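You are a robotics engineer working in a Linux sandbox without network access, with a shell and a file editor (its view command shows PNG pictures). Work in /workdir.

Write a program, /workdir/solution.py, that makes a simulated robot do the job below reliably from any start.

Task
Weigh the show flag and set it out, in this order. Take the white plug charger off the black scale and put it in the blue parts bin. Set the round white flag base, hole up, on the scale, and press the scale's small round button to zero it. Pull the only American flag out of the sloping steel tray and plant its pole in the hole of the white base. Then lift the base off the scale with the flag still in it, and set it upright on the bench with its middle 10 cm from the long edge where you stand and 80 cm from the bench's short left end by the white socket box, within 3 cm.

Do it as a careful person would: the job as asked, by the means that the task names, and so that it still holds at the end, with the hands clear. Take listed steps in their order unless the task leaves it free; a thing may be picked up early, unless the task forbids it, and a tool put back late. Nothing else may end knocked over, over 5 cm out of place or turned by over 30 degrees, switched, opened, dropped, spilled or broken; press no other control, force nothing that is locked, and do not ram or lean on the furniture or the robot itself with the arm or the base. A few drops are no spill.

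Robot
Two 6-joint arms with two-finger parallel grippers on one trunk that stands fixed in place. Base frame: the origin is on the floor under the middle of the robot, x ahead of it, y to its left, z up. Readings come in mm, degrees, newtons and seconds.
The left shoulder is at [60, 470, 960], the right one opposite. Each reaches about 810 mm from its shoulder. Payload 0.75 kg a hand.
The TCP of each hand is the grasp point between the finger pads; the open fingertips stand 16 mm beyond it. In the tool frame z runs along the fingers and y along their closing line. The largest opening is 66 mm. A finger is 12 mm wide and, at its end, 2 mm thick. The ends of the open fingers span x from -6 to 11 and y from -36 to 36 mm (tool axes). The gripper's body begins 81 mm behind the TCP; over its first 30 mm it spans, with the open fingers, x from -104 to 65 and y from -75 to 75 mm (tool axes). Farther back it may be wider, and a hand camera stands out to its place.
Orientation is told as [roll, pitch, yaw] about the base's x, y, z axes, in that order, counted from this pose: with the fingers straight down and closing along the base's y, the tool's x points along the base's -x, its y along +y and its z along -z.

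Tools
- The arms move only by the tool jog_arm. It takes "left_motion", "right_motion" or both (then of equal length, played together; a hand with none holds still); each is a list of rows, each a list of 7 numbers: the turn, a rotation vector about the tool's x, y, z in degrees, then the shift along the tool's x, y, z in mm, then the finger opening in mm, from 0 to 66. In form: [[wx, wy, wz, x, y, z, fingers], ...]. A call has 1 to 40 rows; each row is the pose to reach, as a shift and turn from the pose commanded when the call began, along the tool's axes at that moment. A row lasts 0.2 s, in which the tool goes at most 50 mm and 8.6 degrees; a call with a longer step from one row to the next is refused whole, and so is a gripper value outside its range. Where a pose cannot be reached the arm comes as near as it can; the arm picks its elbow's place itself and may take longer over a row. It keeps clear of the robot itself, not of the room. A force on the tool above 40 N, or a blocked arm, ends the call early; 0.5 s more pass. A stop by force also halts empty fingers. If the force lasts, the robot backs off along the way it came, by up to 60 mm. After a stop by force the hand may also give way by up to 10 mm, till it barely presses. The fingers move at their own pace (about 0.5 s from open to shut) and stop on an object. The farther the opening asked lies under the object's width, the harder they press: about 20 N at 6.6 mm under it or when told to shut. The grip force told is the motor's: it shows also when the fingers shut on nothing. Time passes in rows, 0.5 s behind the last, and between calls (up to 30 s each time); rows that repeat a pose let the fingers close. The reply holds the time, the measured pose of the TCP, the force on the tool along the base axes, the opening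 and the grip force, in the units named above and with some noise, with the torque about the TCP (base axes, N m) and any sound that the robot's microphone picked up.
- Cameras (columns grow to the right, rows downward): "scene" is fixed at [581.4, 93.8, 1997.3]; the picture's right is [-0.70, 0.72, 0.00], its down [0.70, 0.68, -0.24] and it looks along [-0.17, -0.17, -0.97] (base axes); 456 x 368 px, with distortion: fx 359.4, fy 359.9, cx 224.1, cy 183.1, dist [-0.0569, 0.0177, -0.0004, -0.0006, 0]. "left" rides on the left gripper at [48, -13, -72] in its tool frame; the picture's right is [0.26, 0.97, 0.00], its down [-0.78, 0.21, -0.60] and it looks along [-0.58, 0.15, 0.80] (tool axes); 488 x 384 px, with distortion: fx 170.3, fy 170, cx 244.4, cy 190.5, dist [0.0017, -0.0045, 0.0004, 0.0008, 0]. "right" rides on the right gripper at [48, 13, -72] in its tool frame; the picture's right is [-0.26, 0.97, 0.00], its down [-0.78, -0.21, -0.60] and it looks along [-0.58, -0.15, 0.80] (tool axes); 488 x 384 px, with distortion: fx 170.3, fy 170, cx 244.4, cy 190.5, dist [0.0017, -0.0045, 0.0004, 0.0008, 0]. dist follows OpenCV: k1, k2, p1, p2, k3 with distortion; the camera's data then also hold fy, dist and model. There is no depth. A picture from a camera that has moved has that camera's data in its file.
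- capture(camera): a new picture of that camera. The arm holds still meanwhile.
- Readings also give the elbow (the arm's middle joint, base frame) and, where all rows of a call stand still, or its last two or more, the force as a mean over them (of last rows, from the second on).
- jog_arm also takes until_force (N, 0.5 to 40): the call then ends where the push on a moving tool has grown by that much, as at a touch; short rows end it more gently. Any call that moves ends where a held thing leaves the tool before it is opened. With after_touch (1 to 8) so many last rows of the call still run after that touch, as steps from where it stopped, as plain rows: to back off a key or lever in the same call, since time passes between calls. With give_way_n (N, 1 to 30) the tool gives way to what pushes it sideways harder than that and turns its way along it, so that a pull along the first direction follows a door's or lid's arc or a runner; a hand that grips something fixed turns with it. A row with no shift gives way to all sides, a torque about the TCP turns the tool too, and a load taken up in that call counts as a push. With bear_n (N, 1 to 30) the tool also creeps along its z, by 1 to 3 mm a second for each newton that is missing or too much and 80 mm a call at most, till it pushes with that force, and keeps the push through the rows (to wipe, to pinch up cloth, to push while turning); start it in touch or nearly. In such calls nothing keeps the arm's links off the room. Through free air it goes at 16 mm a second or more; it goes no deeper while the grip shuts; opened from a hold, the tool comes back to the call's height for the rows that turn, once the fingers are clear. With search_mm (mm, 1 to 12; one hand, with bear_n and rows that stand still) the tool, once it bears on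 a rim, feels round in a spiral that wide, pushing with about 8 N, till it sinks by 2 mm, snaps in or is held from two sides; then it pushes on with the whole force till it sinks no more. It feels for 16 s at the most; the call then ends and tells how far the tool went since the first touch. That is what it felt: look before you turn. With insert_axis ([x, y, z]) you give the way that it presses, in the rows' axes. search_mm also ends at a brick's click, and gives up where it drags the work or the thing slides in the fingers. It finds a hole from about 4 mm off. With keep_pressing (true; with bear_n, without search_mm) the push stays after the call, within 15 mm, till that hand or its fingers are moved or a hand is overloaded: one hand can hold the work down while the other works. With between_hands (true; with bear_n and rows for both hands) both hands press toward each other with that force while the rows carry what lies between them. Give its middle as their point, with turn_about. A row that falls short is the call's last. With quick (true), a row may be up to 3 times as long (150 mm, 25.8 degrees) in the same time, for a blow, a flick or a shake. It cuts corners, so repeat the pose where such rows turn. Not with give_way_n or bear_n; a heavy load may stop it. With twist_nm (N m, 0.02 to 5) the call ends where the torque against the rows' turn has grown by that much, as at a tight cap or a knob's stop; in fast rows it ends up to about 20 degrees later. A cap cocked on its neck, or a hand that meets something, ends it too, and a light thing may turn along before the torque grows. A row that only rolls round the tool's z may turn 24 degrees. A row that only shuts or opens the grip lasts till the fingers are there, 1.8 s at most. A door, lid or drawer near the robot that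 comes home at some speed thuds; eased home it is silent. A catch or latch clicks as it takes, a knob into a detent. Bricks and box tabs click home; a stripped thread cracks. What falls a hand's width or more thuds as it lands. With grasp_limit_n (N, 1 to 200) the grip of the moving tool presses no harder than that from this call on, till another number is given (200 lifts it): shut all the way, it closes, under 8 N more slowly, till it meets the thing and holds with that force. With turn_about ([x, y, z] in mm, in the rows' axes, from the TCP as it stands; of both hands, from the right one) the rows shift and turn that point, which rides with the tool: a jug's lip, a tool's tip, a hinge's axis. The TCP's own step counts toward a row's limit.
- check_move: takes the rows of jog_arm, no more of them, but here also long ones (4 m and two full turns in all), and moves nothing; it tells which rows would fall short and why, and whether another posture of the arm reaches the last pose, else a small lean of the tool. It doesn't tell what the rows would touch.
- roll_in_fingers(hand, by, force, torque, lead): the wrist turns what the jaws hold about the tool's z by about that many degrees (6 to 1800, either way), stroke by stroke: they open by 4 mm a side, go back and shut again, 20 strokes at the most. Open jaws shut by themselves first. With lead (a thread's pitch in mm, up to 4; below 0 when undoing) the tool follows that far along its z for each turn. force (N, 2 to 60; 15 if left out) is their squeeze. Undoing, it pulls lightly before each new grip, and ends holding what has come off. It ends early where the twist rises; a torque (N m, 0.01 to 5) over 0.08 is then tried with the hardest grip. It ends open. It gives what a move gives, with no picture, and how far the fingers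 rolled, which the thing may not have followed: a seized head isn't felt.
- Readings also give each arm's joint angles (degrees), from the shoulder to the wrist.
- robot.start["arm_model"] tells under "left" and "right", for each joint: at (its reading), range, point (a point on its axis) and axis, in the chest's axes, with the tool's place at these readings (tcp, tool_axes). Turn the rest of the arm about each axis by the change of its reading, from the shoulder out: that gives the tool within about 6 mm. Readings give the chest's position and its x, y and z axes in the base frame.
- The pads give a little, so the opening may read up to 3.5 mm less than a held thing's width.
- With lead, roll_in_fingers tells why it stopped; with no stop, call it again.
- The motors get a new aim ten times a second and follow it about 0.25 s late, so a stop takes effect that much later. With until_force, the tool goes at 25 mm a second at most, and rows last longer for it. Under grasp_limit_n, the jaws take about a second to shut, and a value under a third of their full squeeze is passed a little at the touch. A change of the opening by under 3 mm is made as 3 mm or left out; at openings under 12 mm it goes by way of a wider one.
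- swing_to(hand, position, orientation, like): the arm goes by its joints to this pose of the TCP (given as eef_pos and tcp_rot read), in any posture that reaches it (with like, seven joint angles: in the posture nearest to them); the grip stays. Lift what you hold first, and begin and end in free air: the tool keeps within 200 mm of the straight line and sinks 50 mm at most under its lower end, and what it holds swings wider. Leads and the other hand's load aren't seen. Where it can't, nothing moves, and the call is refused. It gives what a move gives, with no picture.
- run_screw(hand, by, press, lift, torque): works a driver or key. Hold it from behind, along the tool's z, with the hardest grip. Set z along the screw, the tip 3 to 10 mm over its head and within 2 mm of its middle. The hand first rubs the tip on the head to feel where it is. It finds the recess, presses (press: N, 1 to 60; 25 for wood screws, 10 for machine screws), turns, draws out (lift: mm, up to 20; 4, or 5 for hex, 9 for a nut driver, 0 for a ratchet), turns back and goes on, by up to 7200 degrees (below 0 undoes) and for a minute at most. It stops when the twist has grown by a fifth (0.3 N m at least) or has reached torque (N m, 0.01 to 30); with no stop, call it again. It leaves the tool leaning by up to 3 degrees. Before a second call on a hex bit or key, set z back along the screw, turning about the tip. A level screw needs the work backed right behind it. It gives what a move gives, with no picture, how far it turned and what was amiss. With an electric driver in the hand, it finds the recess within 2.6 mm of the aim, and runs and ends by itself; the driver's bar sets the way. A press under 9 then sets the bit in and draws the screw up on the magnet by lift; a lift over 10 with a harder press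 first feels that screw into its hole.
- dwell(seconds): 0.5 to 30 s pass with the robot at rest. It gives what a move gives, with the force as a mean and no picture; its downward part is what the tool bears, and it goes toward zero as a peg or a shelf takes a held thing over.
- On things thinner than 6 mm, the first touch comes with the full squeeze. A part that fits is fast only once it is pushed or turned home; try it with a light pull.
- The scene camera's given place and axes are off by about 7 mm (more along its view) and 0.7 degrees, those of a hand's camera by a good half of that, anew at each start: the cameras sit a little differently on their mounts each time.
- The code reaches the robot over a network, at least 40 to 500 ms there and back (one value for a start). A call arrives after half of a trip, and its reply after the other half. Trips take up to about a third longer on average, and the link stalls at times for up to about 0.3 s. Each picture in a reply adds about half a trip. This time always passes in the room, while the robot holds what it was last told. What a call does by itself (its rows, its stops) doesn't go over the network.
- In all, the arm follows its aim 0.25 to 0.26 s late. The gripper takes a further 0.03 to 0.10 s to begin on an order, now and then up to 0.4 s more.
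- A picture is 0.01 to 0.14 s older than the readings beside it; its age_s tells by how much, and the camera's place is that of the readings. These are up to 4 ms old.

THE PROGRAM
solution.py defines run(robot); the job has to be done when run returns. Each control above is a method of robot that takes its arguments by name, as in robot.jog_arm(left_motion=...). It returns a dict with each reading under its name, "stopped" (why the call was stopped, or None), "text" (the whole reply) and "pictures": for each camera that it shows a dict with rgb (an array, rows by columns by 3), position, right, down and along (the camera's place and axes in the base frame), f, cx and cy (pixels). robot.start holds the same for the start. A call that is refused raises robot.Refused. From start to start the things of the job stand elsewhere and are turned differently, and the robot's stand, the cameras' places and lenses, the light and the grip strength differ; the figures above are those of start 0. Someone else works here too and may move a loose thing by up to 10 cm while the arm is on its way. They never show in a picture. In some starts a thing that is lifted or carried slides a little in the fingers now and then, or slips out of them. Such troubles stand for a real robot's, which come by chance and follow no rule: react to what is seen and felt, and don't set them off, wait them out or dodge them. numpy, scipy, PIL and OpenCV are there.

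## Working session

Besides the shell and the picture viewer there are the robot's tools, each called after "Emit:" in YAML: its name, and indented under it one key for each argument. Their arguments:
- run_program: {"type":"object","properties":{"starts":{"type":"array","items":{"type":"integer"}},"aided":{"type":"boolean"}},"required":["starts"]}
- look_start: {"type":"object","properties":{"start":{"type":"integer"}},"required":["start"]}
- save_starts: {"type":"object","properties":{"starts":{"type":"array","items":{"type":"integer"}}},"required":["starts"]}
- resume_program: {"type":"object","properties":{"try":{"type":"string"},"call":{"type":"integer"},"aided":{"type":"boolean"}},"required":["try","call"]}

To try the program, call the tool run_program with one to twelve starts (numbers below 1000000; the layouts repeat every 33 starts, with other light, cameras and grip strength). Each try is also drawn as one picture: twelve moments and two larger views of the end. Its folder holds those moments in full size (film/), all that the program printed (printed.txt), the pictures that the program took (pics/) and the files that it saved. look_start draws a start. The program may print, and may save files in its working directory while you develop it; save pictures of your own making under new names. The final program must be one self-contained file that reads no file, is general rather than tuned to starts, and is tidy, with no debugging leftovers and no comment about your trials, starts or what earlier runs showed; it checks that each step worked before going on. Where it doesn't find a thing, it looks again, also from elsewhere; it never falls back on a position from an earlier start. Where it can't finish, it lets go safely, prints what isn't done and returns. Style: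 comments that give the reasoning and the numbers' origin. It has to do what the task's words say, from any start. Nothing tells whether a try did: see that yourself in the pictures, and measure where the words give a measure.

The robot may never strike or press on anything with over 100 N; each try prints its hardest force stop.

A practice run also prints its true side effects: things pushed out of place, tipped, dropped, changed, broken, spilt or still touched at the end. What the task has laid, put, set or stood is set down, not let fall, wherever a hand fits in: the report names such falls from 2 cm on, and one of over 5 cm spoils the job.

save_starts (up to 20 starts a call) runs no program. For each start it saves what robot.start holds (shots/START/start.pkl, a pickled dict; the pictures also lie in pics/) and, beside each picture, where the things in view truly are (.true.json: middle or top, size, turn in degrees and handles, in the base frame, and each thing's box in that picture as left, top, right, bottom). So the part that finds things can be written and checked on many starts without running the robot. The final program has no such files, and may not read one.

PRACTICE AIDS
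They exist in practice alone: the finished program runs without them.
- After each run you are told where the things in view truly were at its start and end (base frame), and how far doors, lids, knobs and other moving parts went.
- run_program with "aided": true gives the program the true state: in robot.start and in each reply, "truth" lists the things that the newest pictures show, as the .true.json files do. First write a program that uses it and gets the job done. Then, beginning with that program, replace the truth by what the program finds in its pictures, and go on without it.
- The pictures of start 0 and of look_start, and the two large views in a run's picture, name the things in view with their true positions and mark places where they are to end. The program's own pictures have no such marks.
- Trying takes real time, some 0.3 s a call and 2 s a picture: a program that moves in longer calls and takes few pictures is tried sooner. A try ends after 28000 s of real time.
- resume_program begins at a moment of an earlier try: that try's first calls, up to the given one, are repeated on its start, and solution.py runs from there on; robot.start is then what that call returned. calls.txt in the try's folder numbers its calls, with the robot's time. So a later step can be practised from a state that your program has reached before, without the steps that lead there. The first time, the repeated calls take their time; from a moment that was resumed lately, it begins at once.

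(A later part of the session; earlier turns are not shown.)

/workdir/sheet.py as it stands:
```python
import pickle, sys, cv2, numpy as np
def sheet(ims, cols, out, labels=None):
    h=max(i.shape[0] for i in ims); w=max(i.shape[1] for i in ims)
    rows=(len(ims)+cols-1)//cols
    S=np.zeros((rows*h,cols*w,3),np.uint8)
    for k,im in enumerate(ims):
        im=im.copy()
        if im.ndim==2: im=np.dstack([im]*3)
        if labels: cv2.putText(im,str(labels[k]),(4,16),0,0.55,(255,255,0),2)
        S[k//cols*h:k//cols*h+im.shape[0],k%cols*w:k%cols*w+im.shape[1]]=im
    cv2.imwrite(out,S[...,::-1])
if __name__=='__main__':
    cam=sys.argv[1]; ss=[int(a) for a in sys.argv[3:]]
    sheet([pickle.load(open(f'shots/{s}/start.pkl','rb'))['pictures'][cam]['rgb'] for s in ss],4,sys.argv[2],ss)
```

View /workdir/v/a.png

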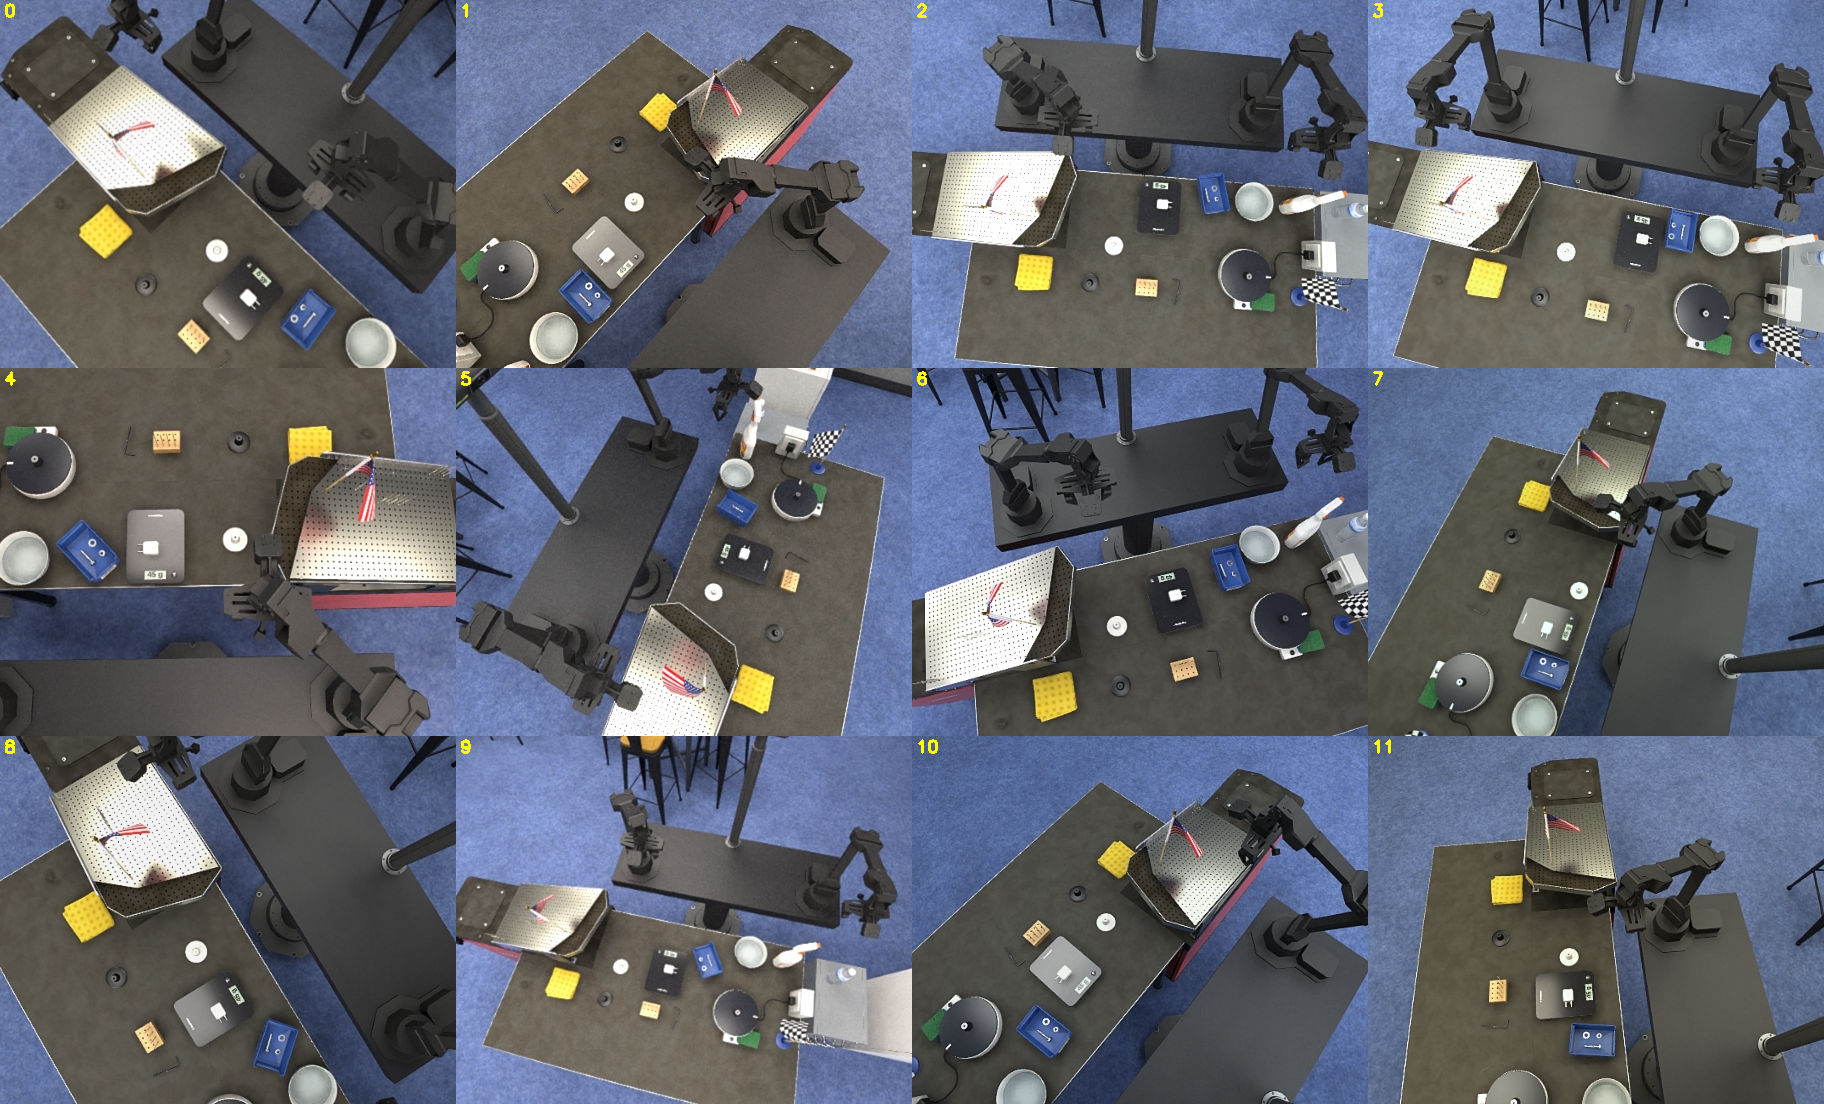

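View /workdir/v/b.png

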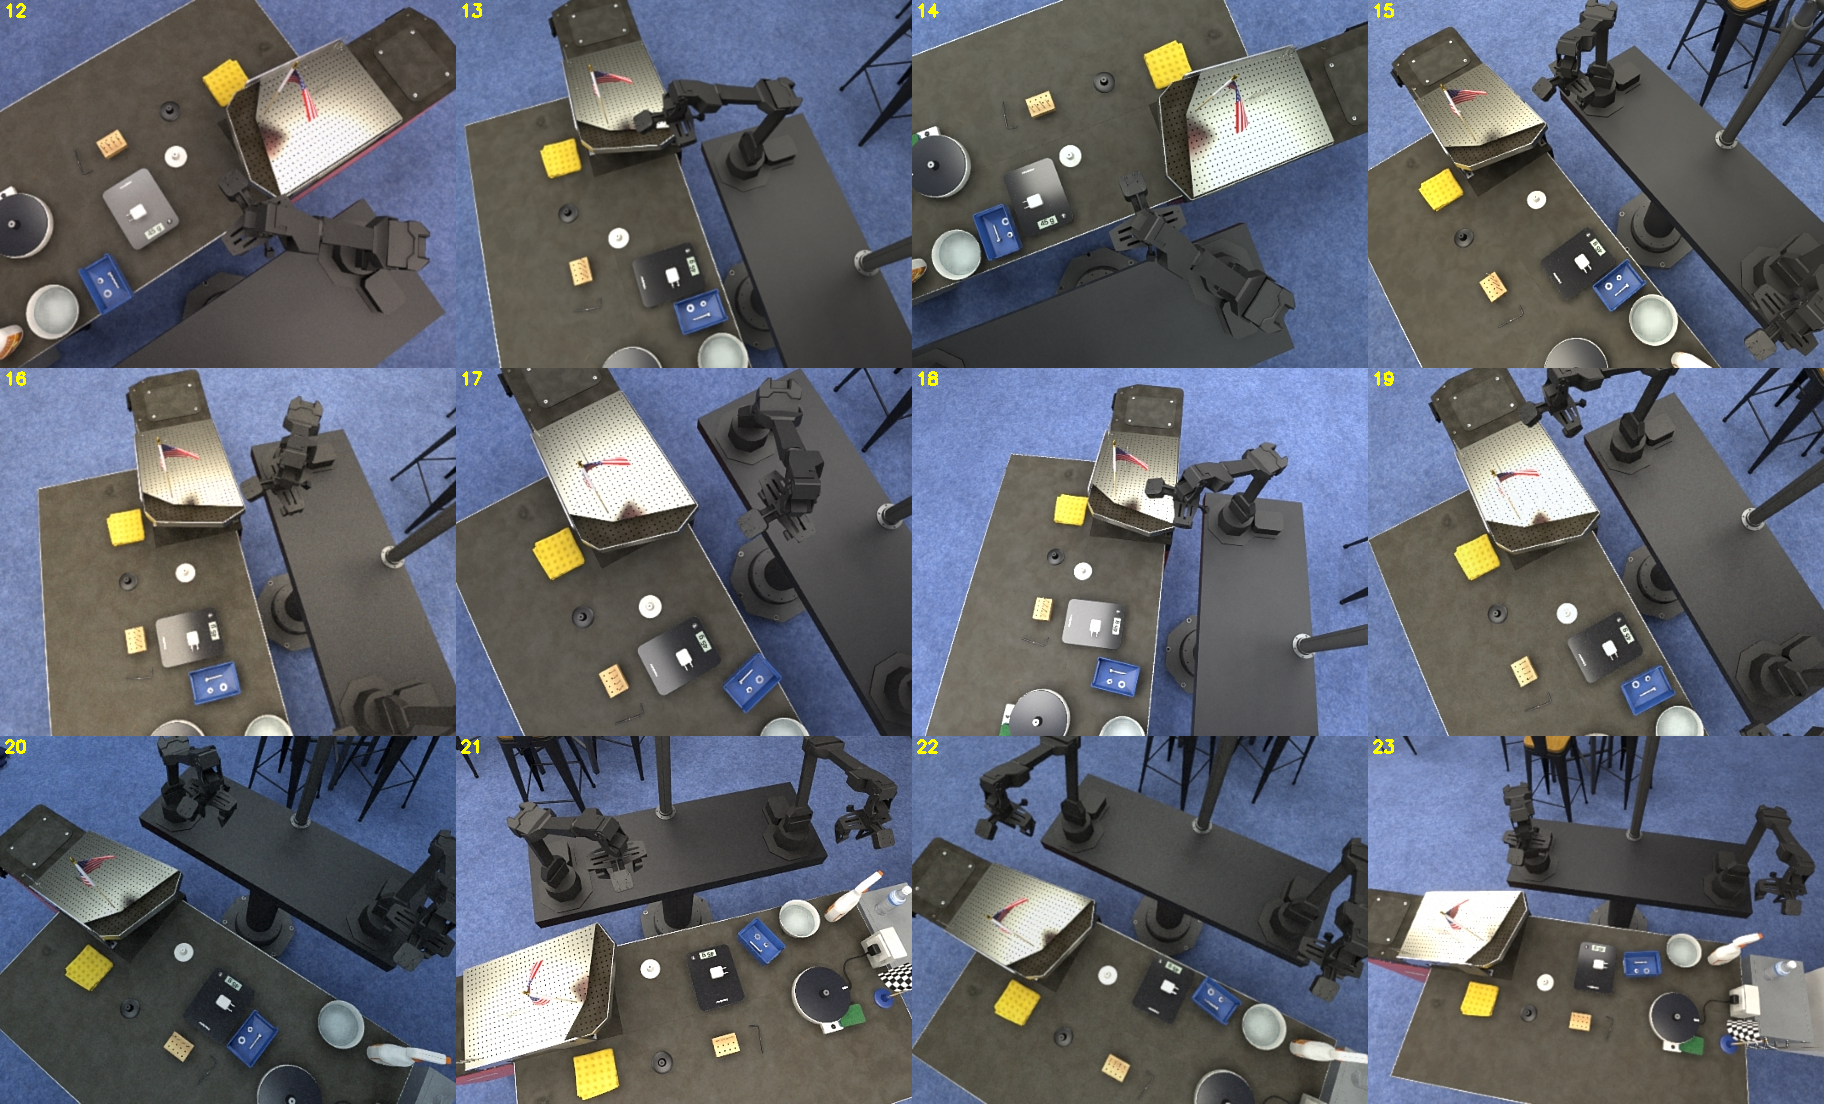

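```bash
cd /workdir; cat > allthings.py <<'E'
import pickle, json, glob, numpy as np, collections
A=collections.defaultdict(list)
for s in range(33):
    T={}
    for c in ['scene','left','right']:
        for t in json.load(open(f'shots/{s}/pics/000_{c}.true.json'))['things']:
            T.setdefault((t['name'],tuple(t.get('centre',t.get('top',[0,0,0])))),t)
    b=[t for k,t in T.items() if k[0]=='demo bench'][0]['top']
    for k,t in T.items():
        p=np.array(k[1])-[b[0]-370,b[1]+680,790]
        A[k[0]].append((s,p,t))
for n,l in A.items():
    P=np.array([x[1] for x in l])
    t=dict(l[0][2]); t.pop('box',None); t.pop('name'); 
    print(n,len(l),'min',P.min(0),'max',P.max(0),{k:v for k,v in t.items() if k in('size','yaw','tilt','moves')})
E
python3 allthings.py; python3 sheet.py right v/c.png 1 2 4 7 9 11 13 14 16 20 23 28
```

```text
plug charger 33 min [  95. -620.   30.] max [ 254. -539.   30.] {'size': [62.0, 36.0, 24.0], 'yaw': 90.0, 'tilt': 0}
parts bin 33 min [  50. -485.   32.] max [ 272. -408.   32.] {'size': [100.0, 150.0, 65.0], 'yaw': -86.0, 'tilt': 0}
flag desk stand 33 min [  75. -875.   16.] max [ 307. -700.   16.] {'size': [72.0, 72.0, 32.0], 'yaw': 59.0, 'tilt': 0}
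kitchen scale pan 33 min [ 123. -640.   18.] max [ 282. -559.   18.] {'size': [146.0, 140.0], 'yaw': -90.0}
kitchen scale tare button 30 min [  19. -695.   19.] max [ 165. -614.   19.] {'moves': 'slides'}
small american flag 33 min [  199. -1120.   292.] max [  200. -1120.   292.] {'size': [8.0, 8.0, 278.0], 'yaw': -57.0, 'tilt': 13}
white stand's hole 33 min [  75. -875.    7.] max [ 307. -700.    7.] {'size': [6.0, 6.0], 'yaw': 59.0}
demo bench 33 min [ 370. -680.    0.] max [ 370. -680.    0.] {'size': [1360.0, 740.0], 'yaw': 90.0}
flag cloth 32 min [  160. -1168.   178.] max [384. -81. 320.] {}
locating pin 36 min [  184. -1322.   144.] max [  217. -1194.   178.] {'size': [5.0, 5.0, 97.0], 'yaw': 90.0, 'tilt': 13}
degreaser spray trigger 15 min [ 57. -56. 225.] max [ 57. -55. 225.] {'moves': 'turns'}
degreaser spray 32 min [ 70. -90. 135.] max [ 70. -90. 135.] {'size': [111.0, 58.0, 270.0], 'yaw': -70.0, 'tilt': 0}
sponge bowl 28 min [  70. -265.   25.] max [  70. -265.   25.] {'size': [154.0, 150.0, 51.0], 'yaw': 90.0, 'tilt': 0}
display turntable plug 11 min [265. -61.  90.] max [265. -61.  90.] {'size': [36.0, 40.0, 43.0], 'yaw': 0.0, 'tilt': 90}
bolt 6 min [  53. -457.   13.] max [ 152. -409.   13.] {'size': [58.0, 20.0, 17.0], 'yaw': 0.0, 'tilt': 0}
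washer 7 min [  21. -474.    5.] max [ 104. -386.    5.] {'size': [24.0, 24.0, 3.0], 'yaw': -168.0, 'tilt': 0}
nut 3 min [  65. -412.    8.] max [ 113. -406.    8.] {'size': [19.0, 16.0, 8.0], 'yaw': -168.0, 'tilt': 0}
lid 4 min [ 60. 230.  28.] max [ 60. 230.  28.] {'size': [32.0, 32.0, 12.0], 'yaw': 100.0, 'tilt': 0}
```

View /workdir/v/c.png

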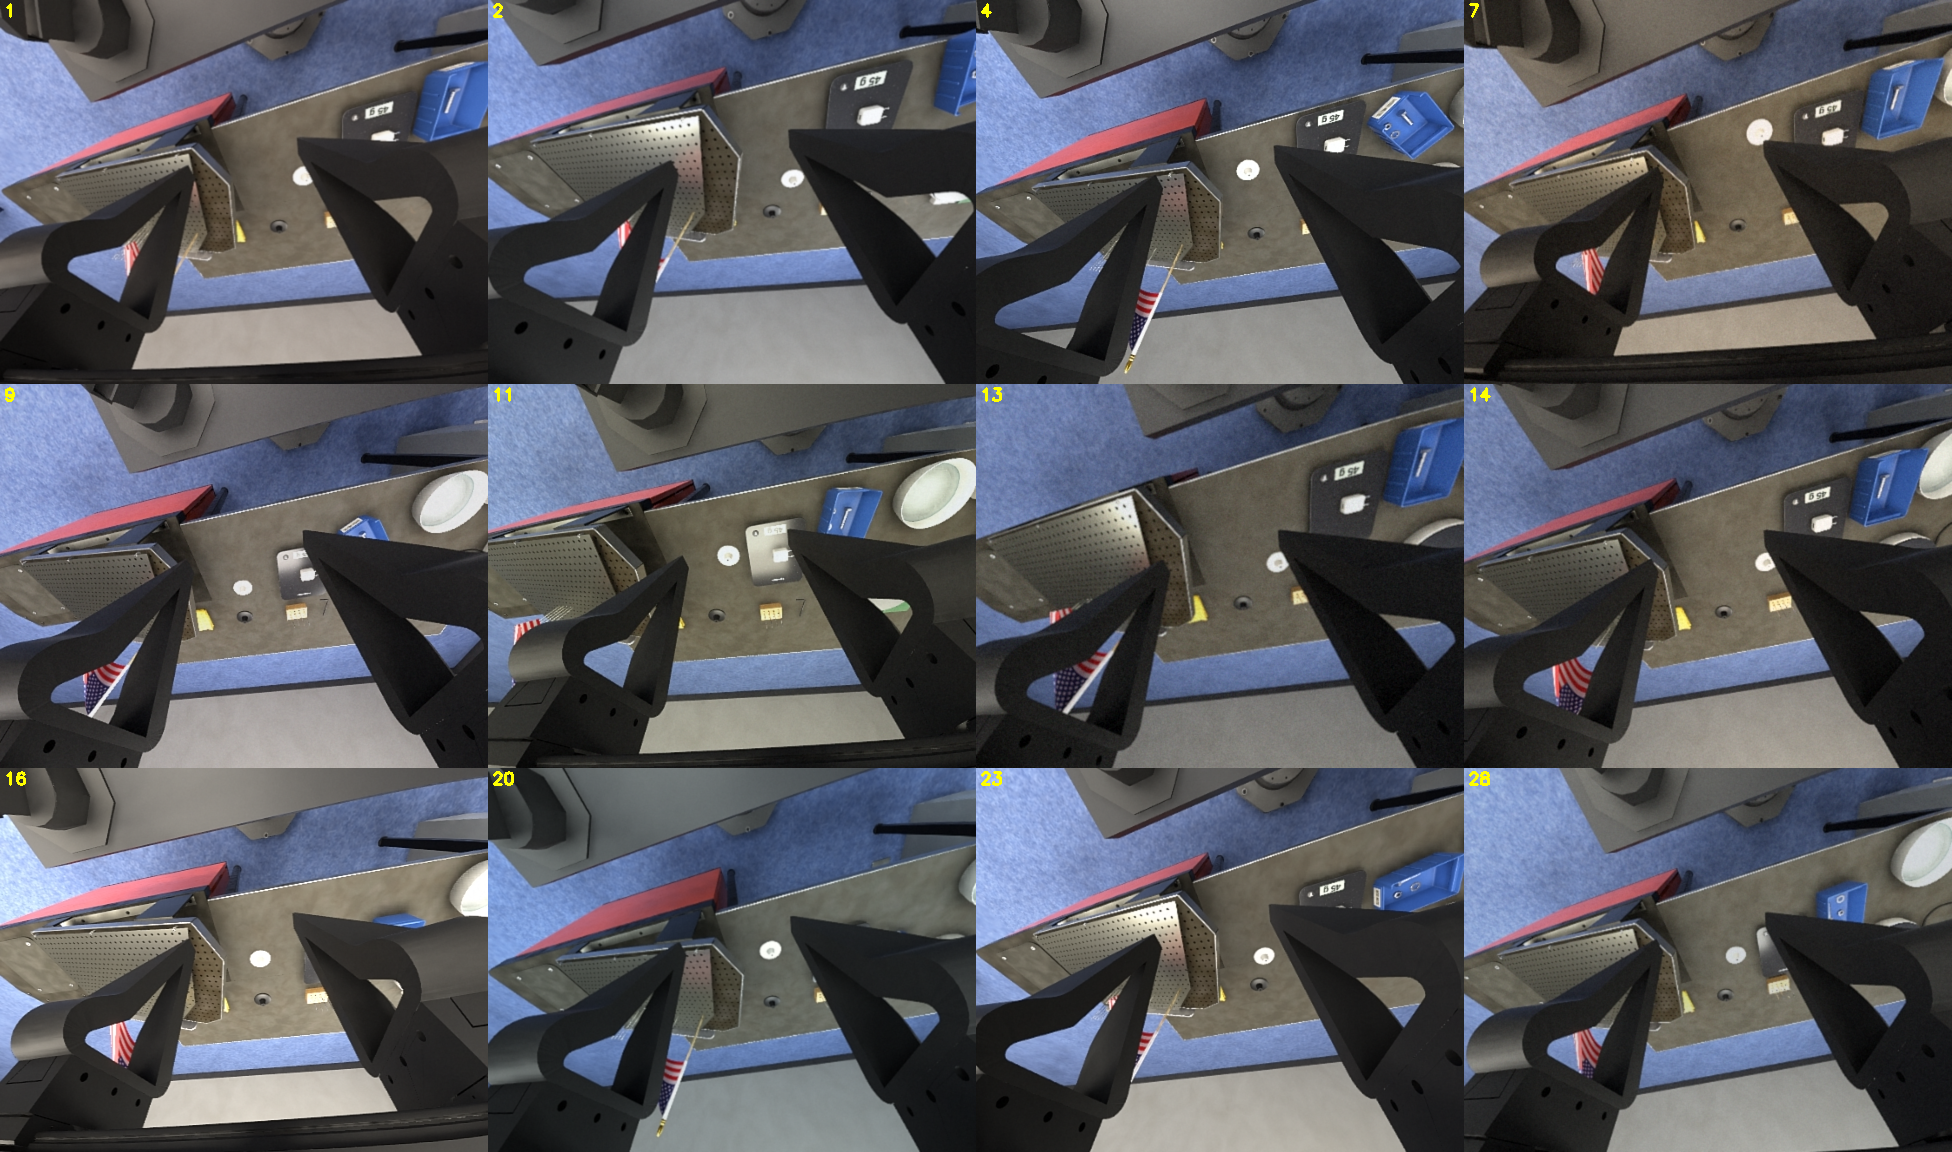

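```bash
cd /workdir; cat > common.py <<'E'
import pickle, json, cv2, numpy as np
from sheet import sheet
def load(s): return pickle.load(open(f'/workdir/shots/{s}/start.pkl','rb'))
def truth(s):
    T={}
    for c in ['scene','left','right']:
        for t in json.load(open(f'/workdir/shots/{s}/pics/000_{c}.true.json'))['things']:
            if t['name']=='flag cloth' and t['centre'][2]<1000: continue
            T.setdefault(t['name'],t)
    return T
def corner(s):
    b=truth(s)['demo bench']['top']; return np.array([b[0]-370,b[1]+680,790.])
def KD(p): return np.array([[p['f'],0,p['cx']],[0,p['fy'],p['cy']],[0,0,1.]]),np.array(p['dist'],float)
def Rc(p):
    R=np.array([p['right'],p['down'],p['along']],float); u,_,v=np.linalg.svd(R); return u@v
def proj(p,X):
    K,D=KD(p); Xc=(np.asarray(X,float).reshape(-1,3)-p['position'])@Rc(p).T
    return cv2.projectPoints(Xc,np.zeros(3),np.zeros(3),K,D)[0].reshape(-1,2)
def ray(p,uv):
    K,D=KD(p); n=cv2.undistortPoints(np.asarray(uv,float).reshape(-1,1,2),K,D).reshape(-1,2)
    d=np.c_[n,np.ones(len(n))]@Rc(p); return d/np.linalg.norm(d,axis=1)[:,None]
def crop(im,c,r,k,grid=0,interp=cv2.INTER_CUBIC):
    x0,y0=int(c[0])-r,int(c[1])-r
    M=np.array([[k,0,-x0*k+(k-1)/2],[0,k,-y0*k+(k-1)/2]],float)
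    o=cv2.warpAffine(im,M,(2*r*k,2*r*k),flags=interp)
    if grid:
        for x in range((x0//grid+1)*grid,x0+2*r,grid):
            X=int((x-x0)*k+(k-1)/2); cv2.line(o,(X,0),(X,8),(0,255,0),1); cv2.putText(o,str(x),(X+2,30),0,0.4,(0,255,0),1)
        for y in range((y0//grid+1)*grid,y0+2*r,grid):
            Y=int((y-y0)*k+(k-1)/2); cv2.line(o,(0,Y),(8,Y),(0,255,0),1); cv2.putText(o,str(y),(10,Y+4),0,0.4,(0,255,0),1)
    return o
E
python3 - <<'E'
from common import *
ims=[];L=[]
for s,c in [(21,'scene'),(17,'scene'),(14,'scene'),(23,'scene')]:
    p=load(s)['pictures'][c]; u=proj(p,corner(s)+[100,-1150,200])[0]
    ims.append(crop(p['rgb'],u,110,3,20));L.append(s)
sheet(ims,2,'v/a.png',L)
E
```

```text
(no output)
```

View /workdir/v/a.png

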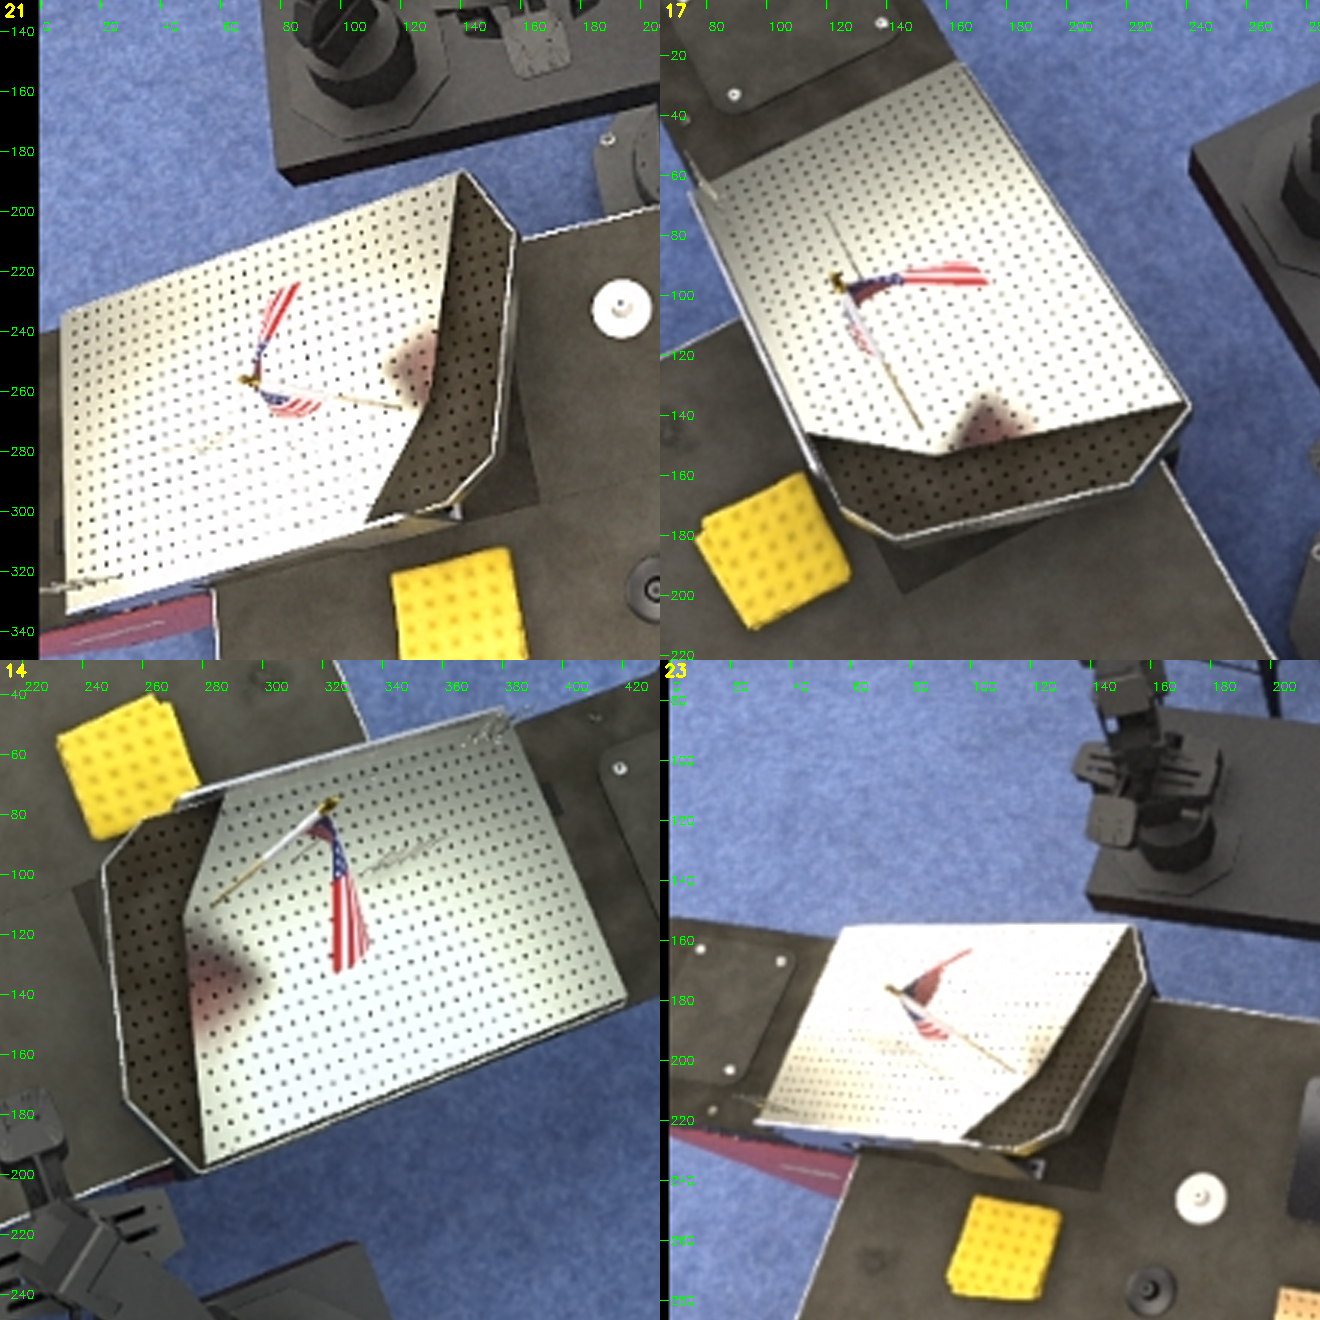

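```bash
cd /workdir; python3 - <<'E'
from common import *
off={21:(0,0),17:(660,0),14:(0,660),23:(660,660)}
P={s:load(s)['pictures']['scene'] for s in off}
def px(s,X,Y):
    u=proj(P[s],corner(s)+[100,-1150,200])[0]
    return [int(u[0])-110+(X-off[s][0]-1)/3,int(u[1])-110+(Y-off[s][1]-1)/3]
pts={'nearTop':{21:(462,172),17:(1188,404),14:(200,1172),23:(1132,927)},
'rimNear':{21:(514,236),17:(1130,482),14:(125,1100),23:(1146,985)},
'rimFar':{21:(493,456),17:(898,540),14:(104,870),23:(1062,1132)},
'lowNear':{21:(62,316),17:(958,62),14:(626,998),23:(843,929)},
'lowFar':{21:(67,612),17:(692,194),14:(503,709),23:(755,1120)},
'tip':{21:(241,380),17:(833,274),14:(335,800),23:(886,988)},
'poleIn':{21:(403,409),17:(922,430),14:(211,906),23:(1016,1073)},
'shadowcorner':{21:(422,407),17:(938,455),14:(185,917),23:(1030,1078)},
}
for n,d in pts.items():
    A=np.zeros((3,3));b=np.zeros(3)
    for s,(X,Y) in d.items():
        r=ray(P[s],px(s,X,Y))[0]; M=np.eye(3)-np.outer(r,r); A+=M;b+=M@(P[s]['position']-corner(s))
    x=np.linalg.solve(A,b); print(n,x.round(),[np.round(proj(P[s],x+corner(s))[0]-px(s,*d[s]),1) for s in d])
# hand camera errors from boxes
for s in range(40):
    d=load(s)
    for c in ['left','right']:
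        p=d['pictures'][c]
        for t in json.load(open(f'shots/{s}/pics/000_{c}.true.json'))['things']:
            if t['name'] in('flag desk stand',) and 'box' in t:
                b=t['box']; u=proj(p,np.array(t['centre'])-[0,0,10])[0]
                print(s,c,b,(np.array([(b[0]+b[2])/2,(b[1]+b[3])/2])-u).round(1))
E
```

```text
nearTop [ -14. -978.  243.] [array([2.6, 1.1]), array([-0.5,  4.1]), array([4.1, 0.6]), array([-1.3, -1.9])]
rimNear [  68. -939.  241.] [array([2.5, 1.2]), array([-0.8,  4.6]), array([4. , 1.2]), array([-1.7, -2.1])]
rimFar [  273. -1000.   220.] [array([3.4, 1.8]), array([-0.6,  3.2]), array([3.4, 1.2]), array([-1.8, -2.1])]
lowNear [   -6. -1457.   135.] [array([2.3, 1.8]), array([0. , 3.1]), array([ 4. , -0.8]), array([-0.2, -2.1])]
lowFar [  306. -1449.   150.] [array([2.9, 2. ]), array([-0.3,  2.4]), array([ 3.3, -0.2]), array([-0.5, -2.2])]
tip [  205. -1140.   448.] [array([1.9, 2.1]), array([-0.3,  4.7]), array([3.6, 0.6]), array([-1.3, -2.6])]
poleIn [  208. -1079.   223.] [array([2.3, 1.7]), array([-0.2,  3.6]), array([3.3, 0.7]), array([-1.4, -2.1])]
shadowcorner [  208. -1058.   215.] [array([3.8, 1.1]), array([-1.8,  2.5]), array([4.6, 0.3]), array([-0.2, -2.1])]
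0 left [174, 158, 198, 178] [-6.5 -8.2]
1 left [-13, 100, 18, 131] [  3.9 -21.9]
1 right [293, 166, 312, 185] [ 6.2 -1.4]
2 left [38, 141, 65, 157] [ 6.  -8.8]
2 right [293, 169, 316, 187] [-0.6 -9. ]
4 left [-13, 114, -7, 129] [23.1  5.4]
4 right [260, 159, 284, 180] [-1.9  1.4]
5 left [12, 102, 46, 132] [23.4 -0. ]
6 right [260, 173, 282, 191] [ 8.1 -2.7]
7 right [283, 119, 308, 144] [-0.1 -2.2]
8 left [-13, 105, 24, 137] [2.  2.1]
9 right [234, 196, 252, 211] [-4.2  3.3]
11 right [230, 161, 251, 182] [-1.   4.5]
12 left [8, 143, 35, 162] [31.9 -3.2]
12 right [262, 186, 282, 203] [-7.9 -1.5]
13 right [291, 168, 312, 188] [-0.2  6.8]
14 left [-13, 107, 3, 131] [  3.6 -23.5]
14 right [291, 168, 311, 187] [-7.3  2.2]
15 right [251, 157, 274, 177] [-7.7  0.9]
16 left [-13, 100, 20, 130] [ -7.2 -15.9]
16 right [250, 182, 271, 199] [-8.6  2.9]
17 left [-13, 122, 10, 147] [-12.2 -23.1]
17 right [261, 196, 281, 211] [-1.2  3.3]
18 left [15, 125, 41, 148] [ 25.2 -18.3]
18 right [292, 177, 313, 195] [ 9.7 -6.5]
19 left [26, 137, 45, 143] [-1.  -3.9]
20 left [40, 146, 69, 160] [20.1 19.6]
20 right [271, 172, 293, 191] [-4.6 -0.9]
21 right [248, 149, 272, 171] [-2.5  5.7]
22 left [-13, 131, 24, 149] [-17.8   0.1]
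23 right [278, 179, 298, 196] [ 4.5 -2.5]
24 right [260, 204, 280, 220] [-4.4  9.9]
25 right [263, 180, 283, 197] [ 2.8 -7.4]
26 left [34, 100, 70, 131] [ 3.1 -6.2]
26 right [482, 95, 492, 118] [ 27.  -10.8]
27 left [-8, 130, 24, 155] [22.7  5.6]
27 right [274, 167, 297, 186] [ 3.1 -4.3]
28 right [262, 178, 282, 196] [-3.9  4.4]
29 right [302, 135, 326, 158] [ 12.  -10.1]
30 right [284, 187, 305, 204] [-4.   1.4]
31 right [257, 141, 282, 164] [6.1 1. ]
32 left [-13, 99, 15, 131] [-1.9 12. ]
32 right [251, 159, 274, 179] [-8.6  1.1]
33 left [26, 131, 55, 141] [-22.   -6.7]
34 left [-13, 103, 16, 133] [  1.8 -19.2]
34 right [281, 161, 305, 181] [ 7.6 -1.8]
35 left [25, 145, 55, 164] [ 6.3 -9.3]
36 left [-13, 145, 10, 154] [-18.9  -0.7]
37 right [264, 159, 286, 179] [-2.4 -0.5]
38 left [27, 105, 57, 132] [20.7  5. ]
38 right [288, 143, 308, 165] [-0.8  0.1]
39 left [-13, 145, -8, 157] [27.7 16.3]
39 right [257, 171, 279, 190] [ 6.8 -3.2]
```

```bash
cd /workdir; mkdir -p dev; cat > dev/lib0.py <<'E'
import pickle
import numpy as np
import cv2
from scipy.spatial.transform import Rotation as Rot

DOWN = np.diag([-1.0, 1.0, -1.0])
SH = {'left': np.array([60.0, 470.0, 960.0]), 'right': np.array([60.0, -470.0, 960.0])}
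SG = {'left': np.array([-1, 1, 1, -1, 1, -1.0]), 'right': np.ones(6)}
LO = np.array([-175, -104, 2, -175, -105, -175.0]); HI = np.array([175, 70, 178, 175, 126, 175.0])
def Rz(a):
    a=np.radians(a); c,s=np.cos(a),np.sin(a); return np.array([[c,-s,0],[s,c,0],[0,0,1]])
def Ry(a):
    a=np.radians(a); c,s=np.cos(a),np.sin(a); return np.array([[c,0,s],[0,1,0],[-s,0,c]])
def fk(h,q):
    R=Rz(q[0])@Ry(q[1]); e=SH[h]+R@[59.55,0,300]
    R=R@Ry(q[2]); w=e+R@[0,0,300]
    R=R@Rz(q[3])@Ry(q[4])@Rz(q[5])
    return R,w+R@[0,0,199.8]
def ik(h,R,p,near=None):
    w=p-R[:,2]*199.8-SH[h]; r=np.hypot(w[0],w[1]); d=np.linalg.norm(w); a=np.hypot(59.55,300); off=np.degrees(np.arctan2(59.55,300))
    if d>a+300: return None
    q1=np.degrees(np.arctan2(w[1],w[0]))
    bend=np.degrees(np.arccos((d*d-a*a-9e4)/(2*a*300)))
    q2=np.degrees(np.arctan2(r,w[2])-np.arccos((d*d+a*a-9e4)/(2*a*d)))-off
    q3=bend+off
    M=(Rz(q1)@Ry(q2+q3)).T@R
    q5=np.degrees(np.arccos(np.clip(M[2,2],-1,1))); q4=np.degrees(np.arctan2(M[1,2],M[0,2])); q6=np.degrees(np.arctan2(M[2,1],-M[2,0]))
    wr=lambda x:(x+180)%360-180
    S=[np.array([q1,q2,q3,q4,q5,q6]),np.array([q1,q2,q3,wr(q4+180),-q5,wr(q6+180)])]
    S=[q for q in S if (q>=LO).all() and (q<=HI).all()]
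    if not S: return None
    return min(S,key=lambda q:np.abs(q-(near if near is not None else 0))[[3,5]].sum())
def tool(az,tilt,roll=0):
    return Rz(az)@Ry(180-tilt)@Rz(roll)
class Dev:
    def __init__(s,robot):
        s.r=robot; s.last=robot.start; s.log=[('start',None,robot.start)]; s.gap={'left':66,'right':66}
    def call(s,name,**k):
        r=getattr(s.r,name)(**k); s.log.append((name,k,r))
        if 'left_eef_pos' in r: s.last=r
        if r.get('stopped'): print('STOP',name,r['stopped'])
        return r
    def pose(s,h):
        return Rot.from_euler('xyz',s.last[h+'_tcp_rot'],degrees=True).as_matrix()@DOWN,np.array(s.last[h+'_eef_pos'])
    def q(s,h): return np.delete(s.last[h+'_joint angles'],2)*SG[h]
    def rows(s,h,poses,gap=None):
        R0,p0=s.pose(h)
        if gap is not None: s.gap[h]=gap
        return [[*map(float,Rot.from_matrix(R0.T@R).as_rotvec(degrees=True)),*map(float,R0.T@(p-p0)),s.gap[h]] for R,p in poses]
    def goq(s,h,q,**k):
        for it in range(4):
            q0=s.q(h); P=[fk(h,q0+(q-q0)*t) for t in np.linspace(0,1,41)]
            L=sum(max(np.linalg.norm(a[1]-b[1])/35,Rot.from_matrix(a[0].T@b[0]).magnitude()*57.3/7) for a,b in zip(P,P[1:]))
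            n=max(1,int(np.ceil(L*1.15)))
            r=s.call('jog_arm',**{h+'_motion':s.rows(h,[fk(h,q0+(q-q0)*t) for t in np.linspace(0,1,n+1)[1:41]])},**k)
            if n<=40: return r
    def go(s,h,R,p,**k):
        q=ik(h,R,np.array(p,float),s.q(h))
        if q is None: print('unreachable',h,p); return None
        return s.goq(h,q,**k)
    def line(s,h,R,p,step=30,gap=None,**k):
        R0,p0=s.pose(h); v=Rot.from_matrix(R0.T@R).as_rotvec(); n=int(max(1,np.ceil(np.linalg.norm(p-p0)/step),np.ceil(np.linalg.norm(v)*57.3/7)))
        return s.call('jog_arm',**{h+'_motion':s.rows(h,[(R0@Rot.from_rotvec(v*t).as_matrix(),p0+(p-p0)*t) for t in np.linspace(0,1,n+1)[1:]],gap)},**k)
    def grip(s,h,gap,**k):
        s.gap[h]=gap; return s.call('jog_arm',**{h+'_motion':[[0,0,0,0,0,0,gap]]},**k)
    def cap(s,c): return s.call('capture',camera=c)
    def save(s): pickle.dump(s.log,open('log.pkl','wb'))
E
cat > dev/e1.py <<'E'
def run(robot):
    d=Dev(robot)
    try:
        h='left'
        print(fk(h,d.q(h)),d.pose(h))
        base=np.array([533,37,806.]); btn=np.array([493,145,809.]); chg=np.array([569,220,820.])
        for (az,t,ro,p) in [(-30,20,0,[450,250,1050]),(-30,20,0,[500,200,930]),(-20,30,0,[490,160,870]),(-40,40,0,[490,100,880]),(-42,45,0,[520,50,850]),(-42,60,0,[480,85,860]),(-10,20,0,[450,380,950]),(0,10,0,[450,300,1100])]:
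            r=d.go(h,tool(az,t,ro),p)
            print(p,d.last[h+'_eef_pos'],d.q(h),d.last[h+'_ft_force'],list(r['pictures']) if r else None)
            r=d.cap(h)
        print(r['text'])
        h='right'
        for (az,t,ro,p) in [(20,40,0,[380,-380,1160]),(23,70,0,[400,-330,1120]),(23,80,0,[440,-310,1100])]:
            r=d.go(h,tool(az,t,ro),p)
            print(p,d.last[h+'_eef_pos'],d.q(h),d.last[h+'_ft_force'])
            d.cap(h)
        d.cap('scene')
        d.go('left',tool(-80,70,0),[330,0,1120]); d.cap('left')
    finally:
        d.save()
E
cat dev/lib0.py dev/e1.py > solution.py
```

```text
(no output)
```

Emit:
run_program:
  starts: [0]
  aided: true

```text
start 0: the program ran to its end; ended at 30 s after 25 calls; force stops 0; side effects: flag cloth is still touched; picture: runs/004_start0/film.png
truly, at the start (base frame, mm): plug charger middle [569.0, 220.0, 820.0], turned 90.0 degrees; parts bin middle [487.0, 383.0, 822.0], turned -86.0 degrees; flag desk stand middle [533.0, 37.0, 806.0], turned 59.0 degrees; kitchen scale pan top [597.0, 200.0, 808.0], turned -90.0 degrees; kitchen scale tare button middle [493.0, 145.0, 809.0], slid to -0.0 (shut 0.0, open 2.0); small american flag middle [539.0, -280.0, 1082.0], turned -57.0 degrees; white stand's hole top [533.0, 37.0, 797.0], turned 59.0 degrees; demo bench top [710.0, 160.0, 790.0], turned 90.0 degrees; flag cloth middle [500.0, -328.0, 1110.0], its own corners [[541.0, -286.0, 1093.0], [463.0, -361.0, 1035.0], [428.0, -297.0, 1094.0], [540.0, -310.0, 1191.0]], 41% lying open; locating pin middle [524.0, -418.0, 951.0], turned 90.0 degrees; locating pin middle [524.0, -434.0, 947.0], turned 90.0 degrees; locating pin middle [524.0, -450.0, 943.0], turned 90.0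 degrees; locating pin middle [524.0, -466.0, 939.0], turned 90.0 degrees; locating pin middle [524.0, -482.0, 934.0], turned 90.0 degrees; locating pin middle [557.0, -354.0, 968.0], turned 90.0 degrees
truly, at the end (base frame, mm): plug charger middle [569.0, 220.0, 820.0], turned 90.0 degrees; parts bin middle [487.0, 383.0, 822.0], turned -86.0 degrees; flag desk stand middle [565.0, -5.0, 806.0], turned 59.0 degrees; kitchen scale pan top [597.0, 200.0, 808.0], turned -90.0 degrees; kitchen scale tare button middle [493.0, 145.0, 809.0], slid to -0.0 (shut 0.0, open 2.0); small american flag middle [538.0, -280.0, 1082.0], turned -56.0 degrees; white stand's hole top [565.0, -5.0, 797.0], turned 59.0 degrees; demo bench top [710.0, 160.0, 790.0], turned 90.0 degrees; flag cloth middle [500.0, -326.0, 1109.0], its own corners [[540.0, -286.0, 1093.0], [465.0, -358.0, 1033.0], [430.0, -292.0, 1091.0], [538.0, -310.0, 1191.0]], 41% lying open; locating pin middle [557.0, -354.0, 968.0], turned 90.0 degrees; folded cleaning cloth middle [750.0, -270.0, 800.0], turned 90.0 degrees; kitchen scale middle [579.0, 200.0, 799.0], turned -90.0 degrees
truly, parts that move: kitchen scale tare button slides from 0 (shut) to 2 (open) mm: -0 at the start, -0 to -0 on the way, -0 at the end; turntable plate turns from 0 (shut) to 360 (open) degrees: 0.3 at the start, 0.3 to 0.3 on the way, 0.3 at the end
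(array([[-0.99996855,  0.0027865 , -0.00742524],
       [ 0.00271362,  0.99994824,  0.00980597],
       [ 0.00745218,  0.00978552, -0.99992435]]), array([ 257.44305458,  134.24885015, 1200.40327914])) (array([[-0.99998477,  0.00179095, -0.00522053],
       [ 0.0017453 ,  0.99996032,  0.00873566],
       [ 0.00523596,  0.00872642, -0.99994822]]), array([ 257.6,  134.3, 1200.9]))
[450, 250, 1050] [450.2, 246.9, 1042.0] [-29.5   5.5  88.6  -0.7  67.8   0.6] [14.1, -8.5, 3.8] []
[500, 200, 930] [500.6, 205.4, 941.4] [-31.2  19.7  88.7   0.7  50.5  -1.6] [-12.4, 8.2, -0.4] []
[490, 160, 870] [494.5, 157.6, 875.4] [-39.3  25.5  96.3  19.1  30.4 -33.5] [2.6, -0.7, 5.6] []
[490, 100, 880] [489.9, 100.7, 877.7] [-41.1  27.2  97.    4.5  15.8  -5. ] [1.0, -1.2, 6.0] []
[520, 50, 850] [516.2, 51.6, 845.2] [-42.6  38.3  86.2   0.6  11.5  -0.6] [-10.0, 11.5, 3.8] []
[480, 85, 860] [481.8, 81.7, 842.8] [-42.8  32.9 107.8  -1.8 -19.3   1.1] [10.6, -9.4, -7.8] []
[450, 380, 950] [449.7, 379.0, 950.8] [-12.8  -1.  115.4  -1.   44.2  -2.2] [13.6, -4.5, -2.9] []
[450, 300, 1100] [444.7, 306.0, 1105.7] [-25.2   5.5  75.1   4.3  89.6 -24.7] [-12.4, 6.7, -9.5] []
taken
[380, -380, 1160] [383.0, -380.6, 1156.0] [ 13.1 -27.1 106.    4.4  62.7  -7.1] [11.9, 2.3, 10.7]
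[400, -330, 1120] [400.1, -329.3, 1119.9] [ 21.9 -33.2 133.7   6.8   9.7  -7.5] [12.3, 4.4, 5.5]
[440, -310, 1100] [435.7, -310.1, 1111.8] [ 22.9 -23.5 136.7  -1.  -14.9   1.1] [-0.1, 1.6, 7.9]
```

```bash
cd /workdir; ls runs/004_start0 runs/004_start0/pics runs/004_start0/film; cat runs/004_start0/calls.txt | cut -c1-200 | head -30; cat >> common.py <<'E'
import glob
def runlog(n):
    d=glob.glob(f'/workdir/runs/{n:03d}_*')[0]
    return pickle.load(open(d+'/log.pkl','rb'))
E
python3 - <<'E'
from common import *
L=runlog(4)
ims=[];lab=[]
for i,(n,k,r) in enumerate(L):
    if n=='capture':
        ims.append(r['pictures'][k['camera']]['rgb']);lab.append(i)
        print(i,[ (t['centre']) for t in r['truth'] if t['name']=='flag desk stand'])
print(L[2][2].keys()); print(L[1][2]['text'])
sheet(ims,4,'v/a.png',lab)
E
```

```text
runs/004_start0:
calls.txt
film
film.png
log.pkl
pics
printed.txt
solution.py

runs/004_start0/film:
00_0s.png
01_6s.png
02_6s.png
03_11s.png
04_17s.png
05_17s.png
06_24s.png
07_24s.png
08_24s.png
09_30s.png
10_30s.png
11_30s.png

runs/004_start0/pics:
000_left.json
000_left.png
000_right.json
000_right.png
000_scene.json
000_scene.png
002_left.json
002_left.png
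004_left.json
004_left.png
007_left.json
007_left.png
009_left.json
009_left.png
011_left.json
011_left.png
013_left.json
013_left.png
016_left.json
016_left.png
019_left.json
019_left.png
021_right.json
021_right.png
023_right.json
023_right.png
026_right.json
026_right.png
027_scene.json
027_scene.png
030_left.json
030_left.png
1 2.6 s jog_arm
2 2.8 s capture
3 4.6 s jog_arm
4 4.8 s capture
5 6.2 s jog_arm
6 6.4 s capture
7 8.0 s jog_arm
8 8.2 s capture
9 9.6 s jog_arm
10 9.8 s capture
11 11.2 s jog_arm
12 11.4 s capture
13 14.8 s jog_arm
14 15.0 s capture
15 17.0 s jog_arm
16 17.2 s capture
17 19.6 s jog_arm
18 19.8 s capture
19 21.8 s jog_arm
20 22.0 s capture
21 23.5 s jog_arm
22 23.7 s capture
23 24.0 s capture
24 29.6 s jog_arm
25 29.8 s capture
2 [[533.0, 37.0, 806.0]]
4 [[533.0, 37.0, 806.0]]
6 [[533.0, 37.0, 806.0]]
8 [[565.0, -5.0, 806.0]]
10 [[565.0, -5.0, 806.0], [770.0, -50.0, 806.0]]
12 [[565.0, -5.0, 806.0]]
14 [[565.0, -5.0, 806.0]]
16 [[565.0, -5.0, 806.0]]
18 [[565.0, -5.0, 806.0]]
20 [[565.0, -5.0, 806.0]]
22 [[565.0, -5.0, 806.0]]
23 [[565.0, -5.0, 806.0]]
25 [[565.0, -5.0, 806.0]]
dict_keys(['stopped', 'text', 'taken', 'truth', 'pictures'])
t: 2.6
left_eef_pos: [450.2, 246.9, 1042.0]
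left_tcp_rot: [-0.6, -18.2, -29.8]
left_ft_force: [14.1, -8.5, 3.8]
left_wrist_torque: [0.26, 0.32, 0.02]
left_finger_gap: 66.0
left_gripper_force: 0.0
left_joint angles: [29.5, 5.5, 0.0, 88.6, 0.7, 67.8, -0.6]
left_elbow: [136.1, 427.0, 1253.0]
right_eef_pos: [300.4, -470.1, 1158.3]
right_tcp_rot: [-0.1, 0.4, -0.2]
right_ft_force: [0.1, 1.8, 0.7]
right_wrist_torque: [0.04, -0.01, 0.04]
right_finger_gap: 66.0
right_gripper_force: 0.1
right_joint angles: [0.1, -19.3, 0.0, 90.8, -0.1, 108.9, 0.1]
right_elbow: [17.1, -470.0, 1262.8]
left joints allow a turn about the tool's z of: [170.0, -170.0]
chest position: [-0.1, -0.1, 959.9]
chest axes: [[1.0, 0.0, 0.0], [0.0, 1.0, 0.0], [0.0, 0.0, 1.0]]
```

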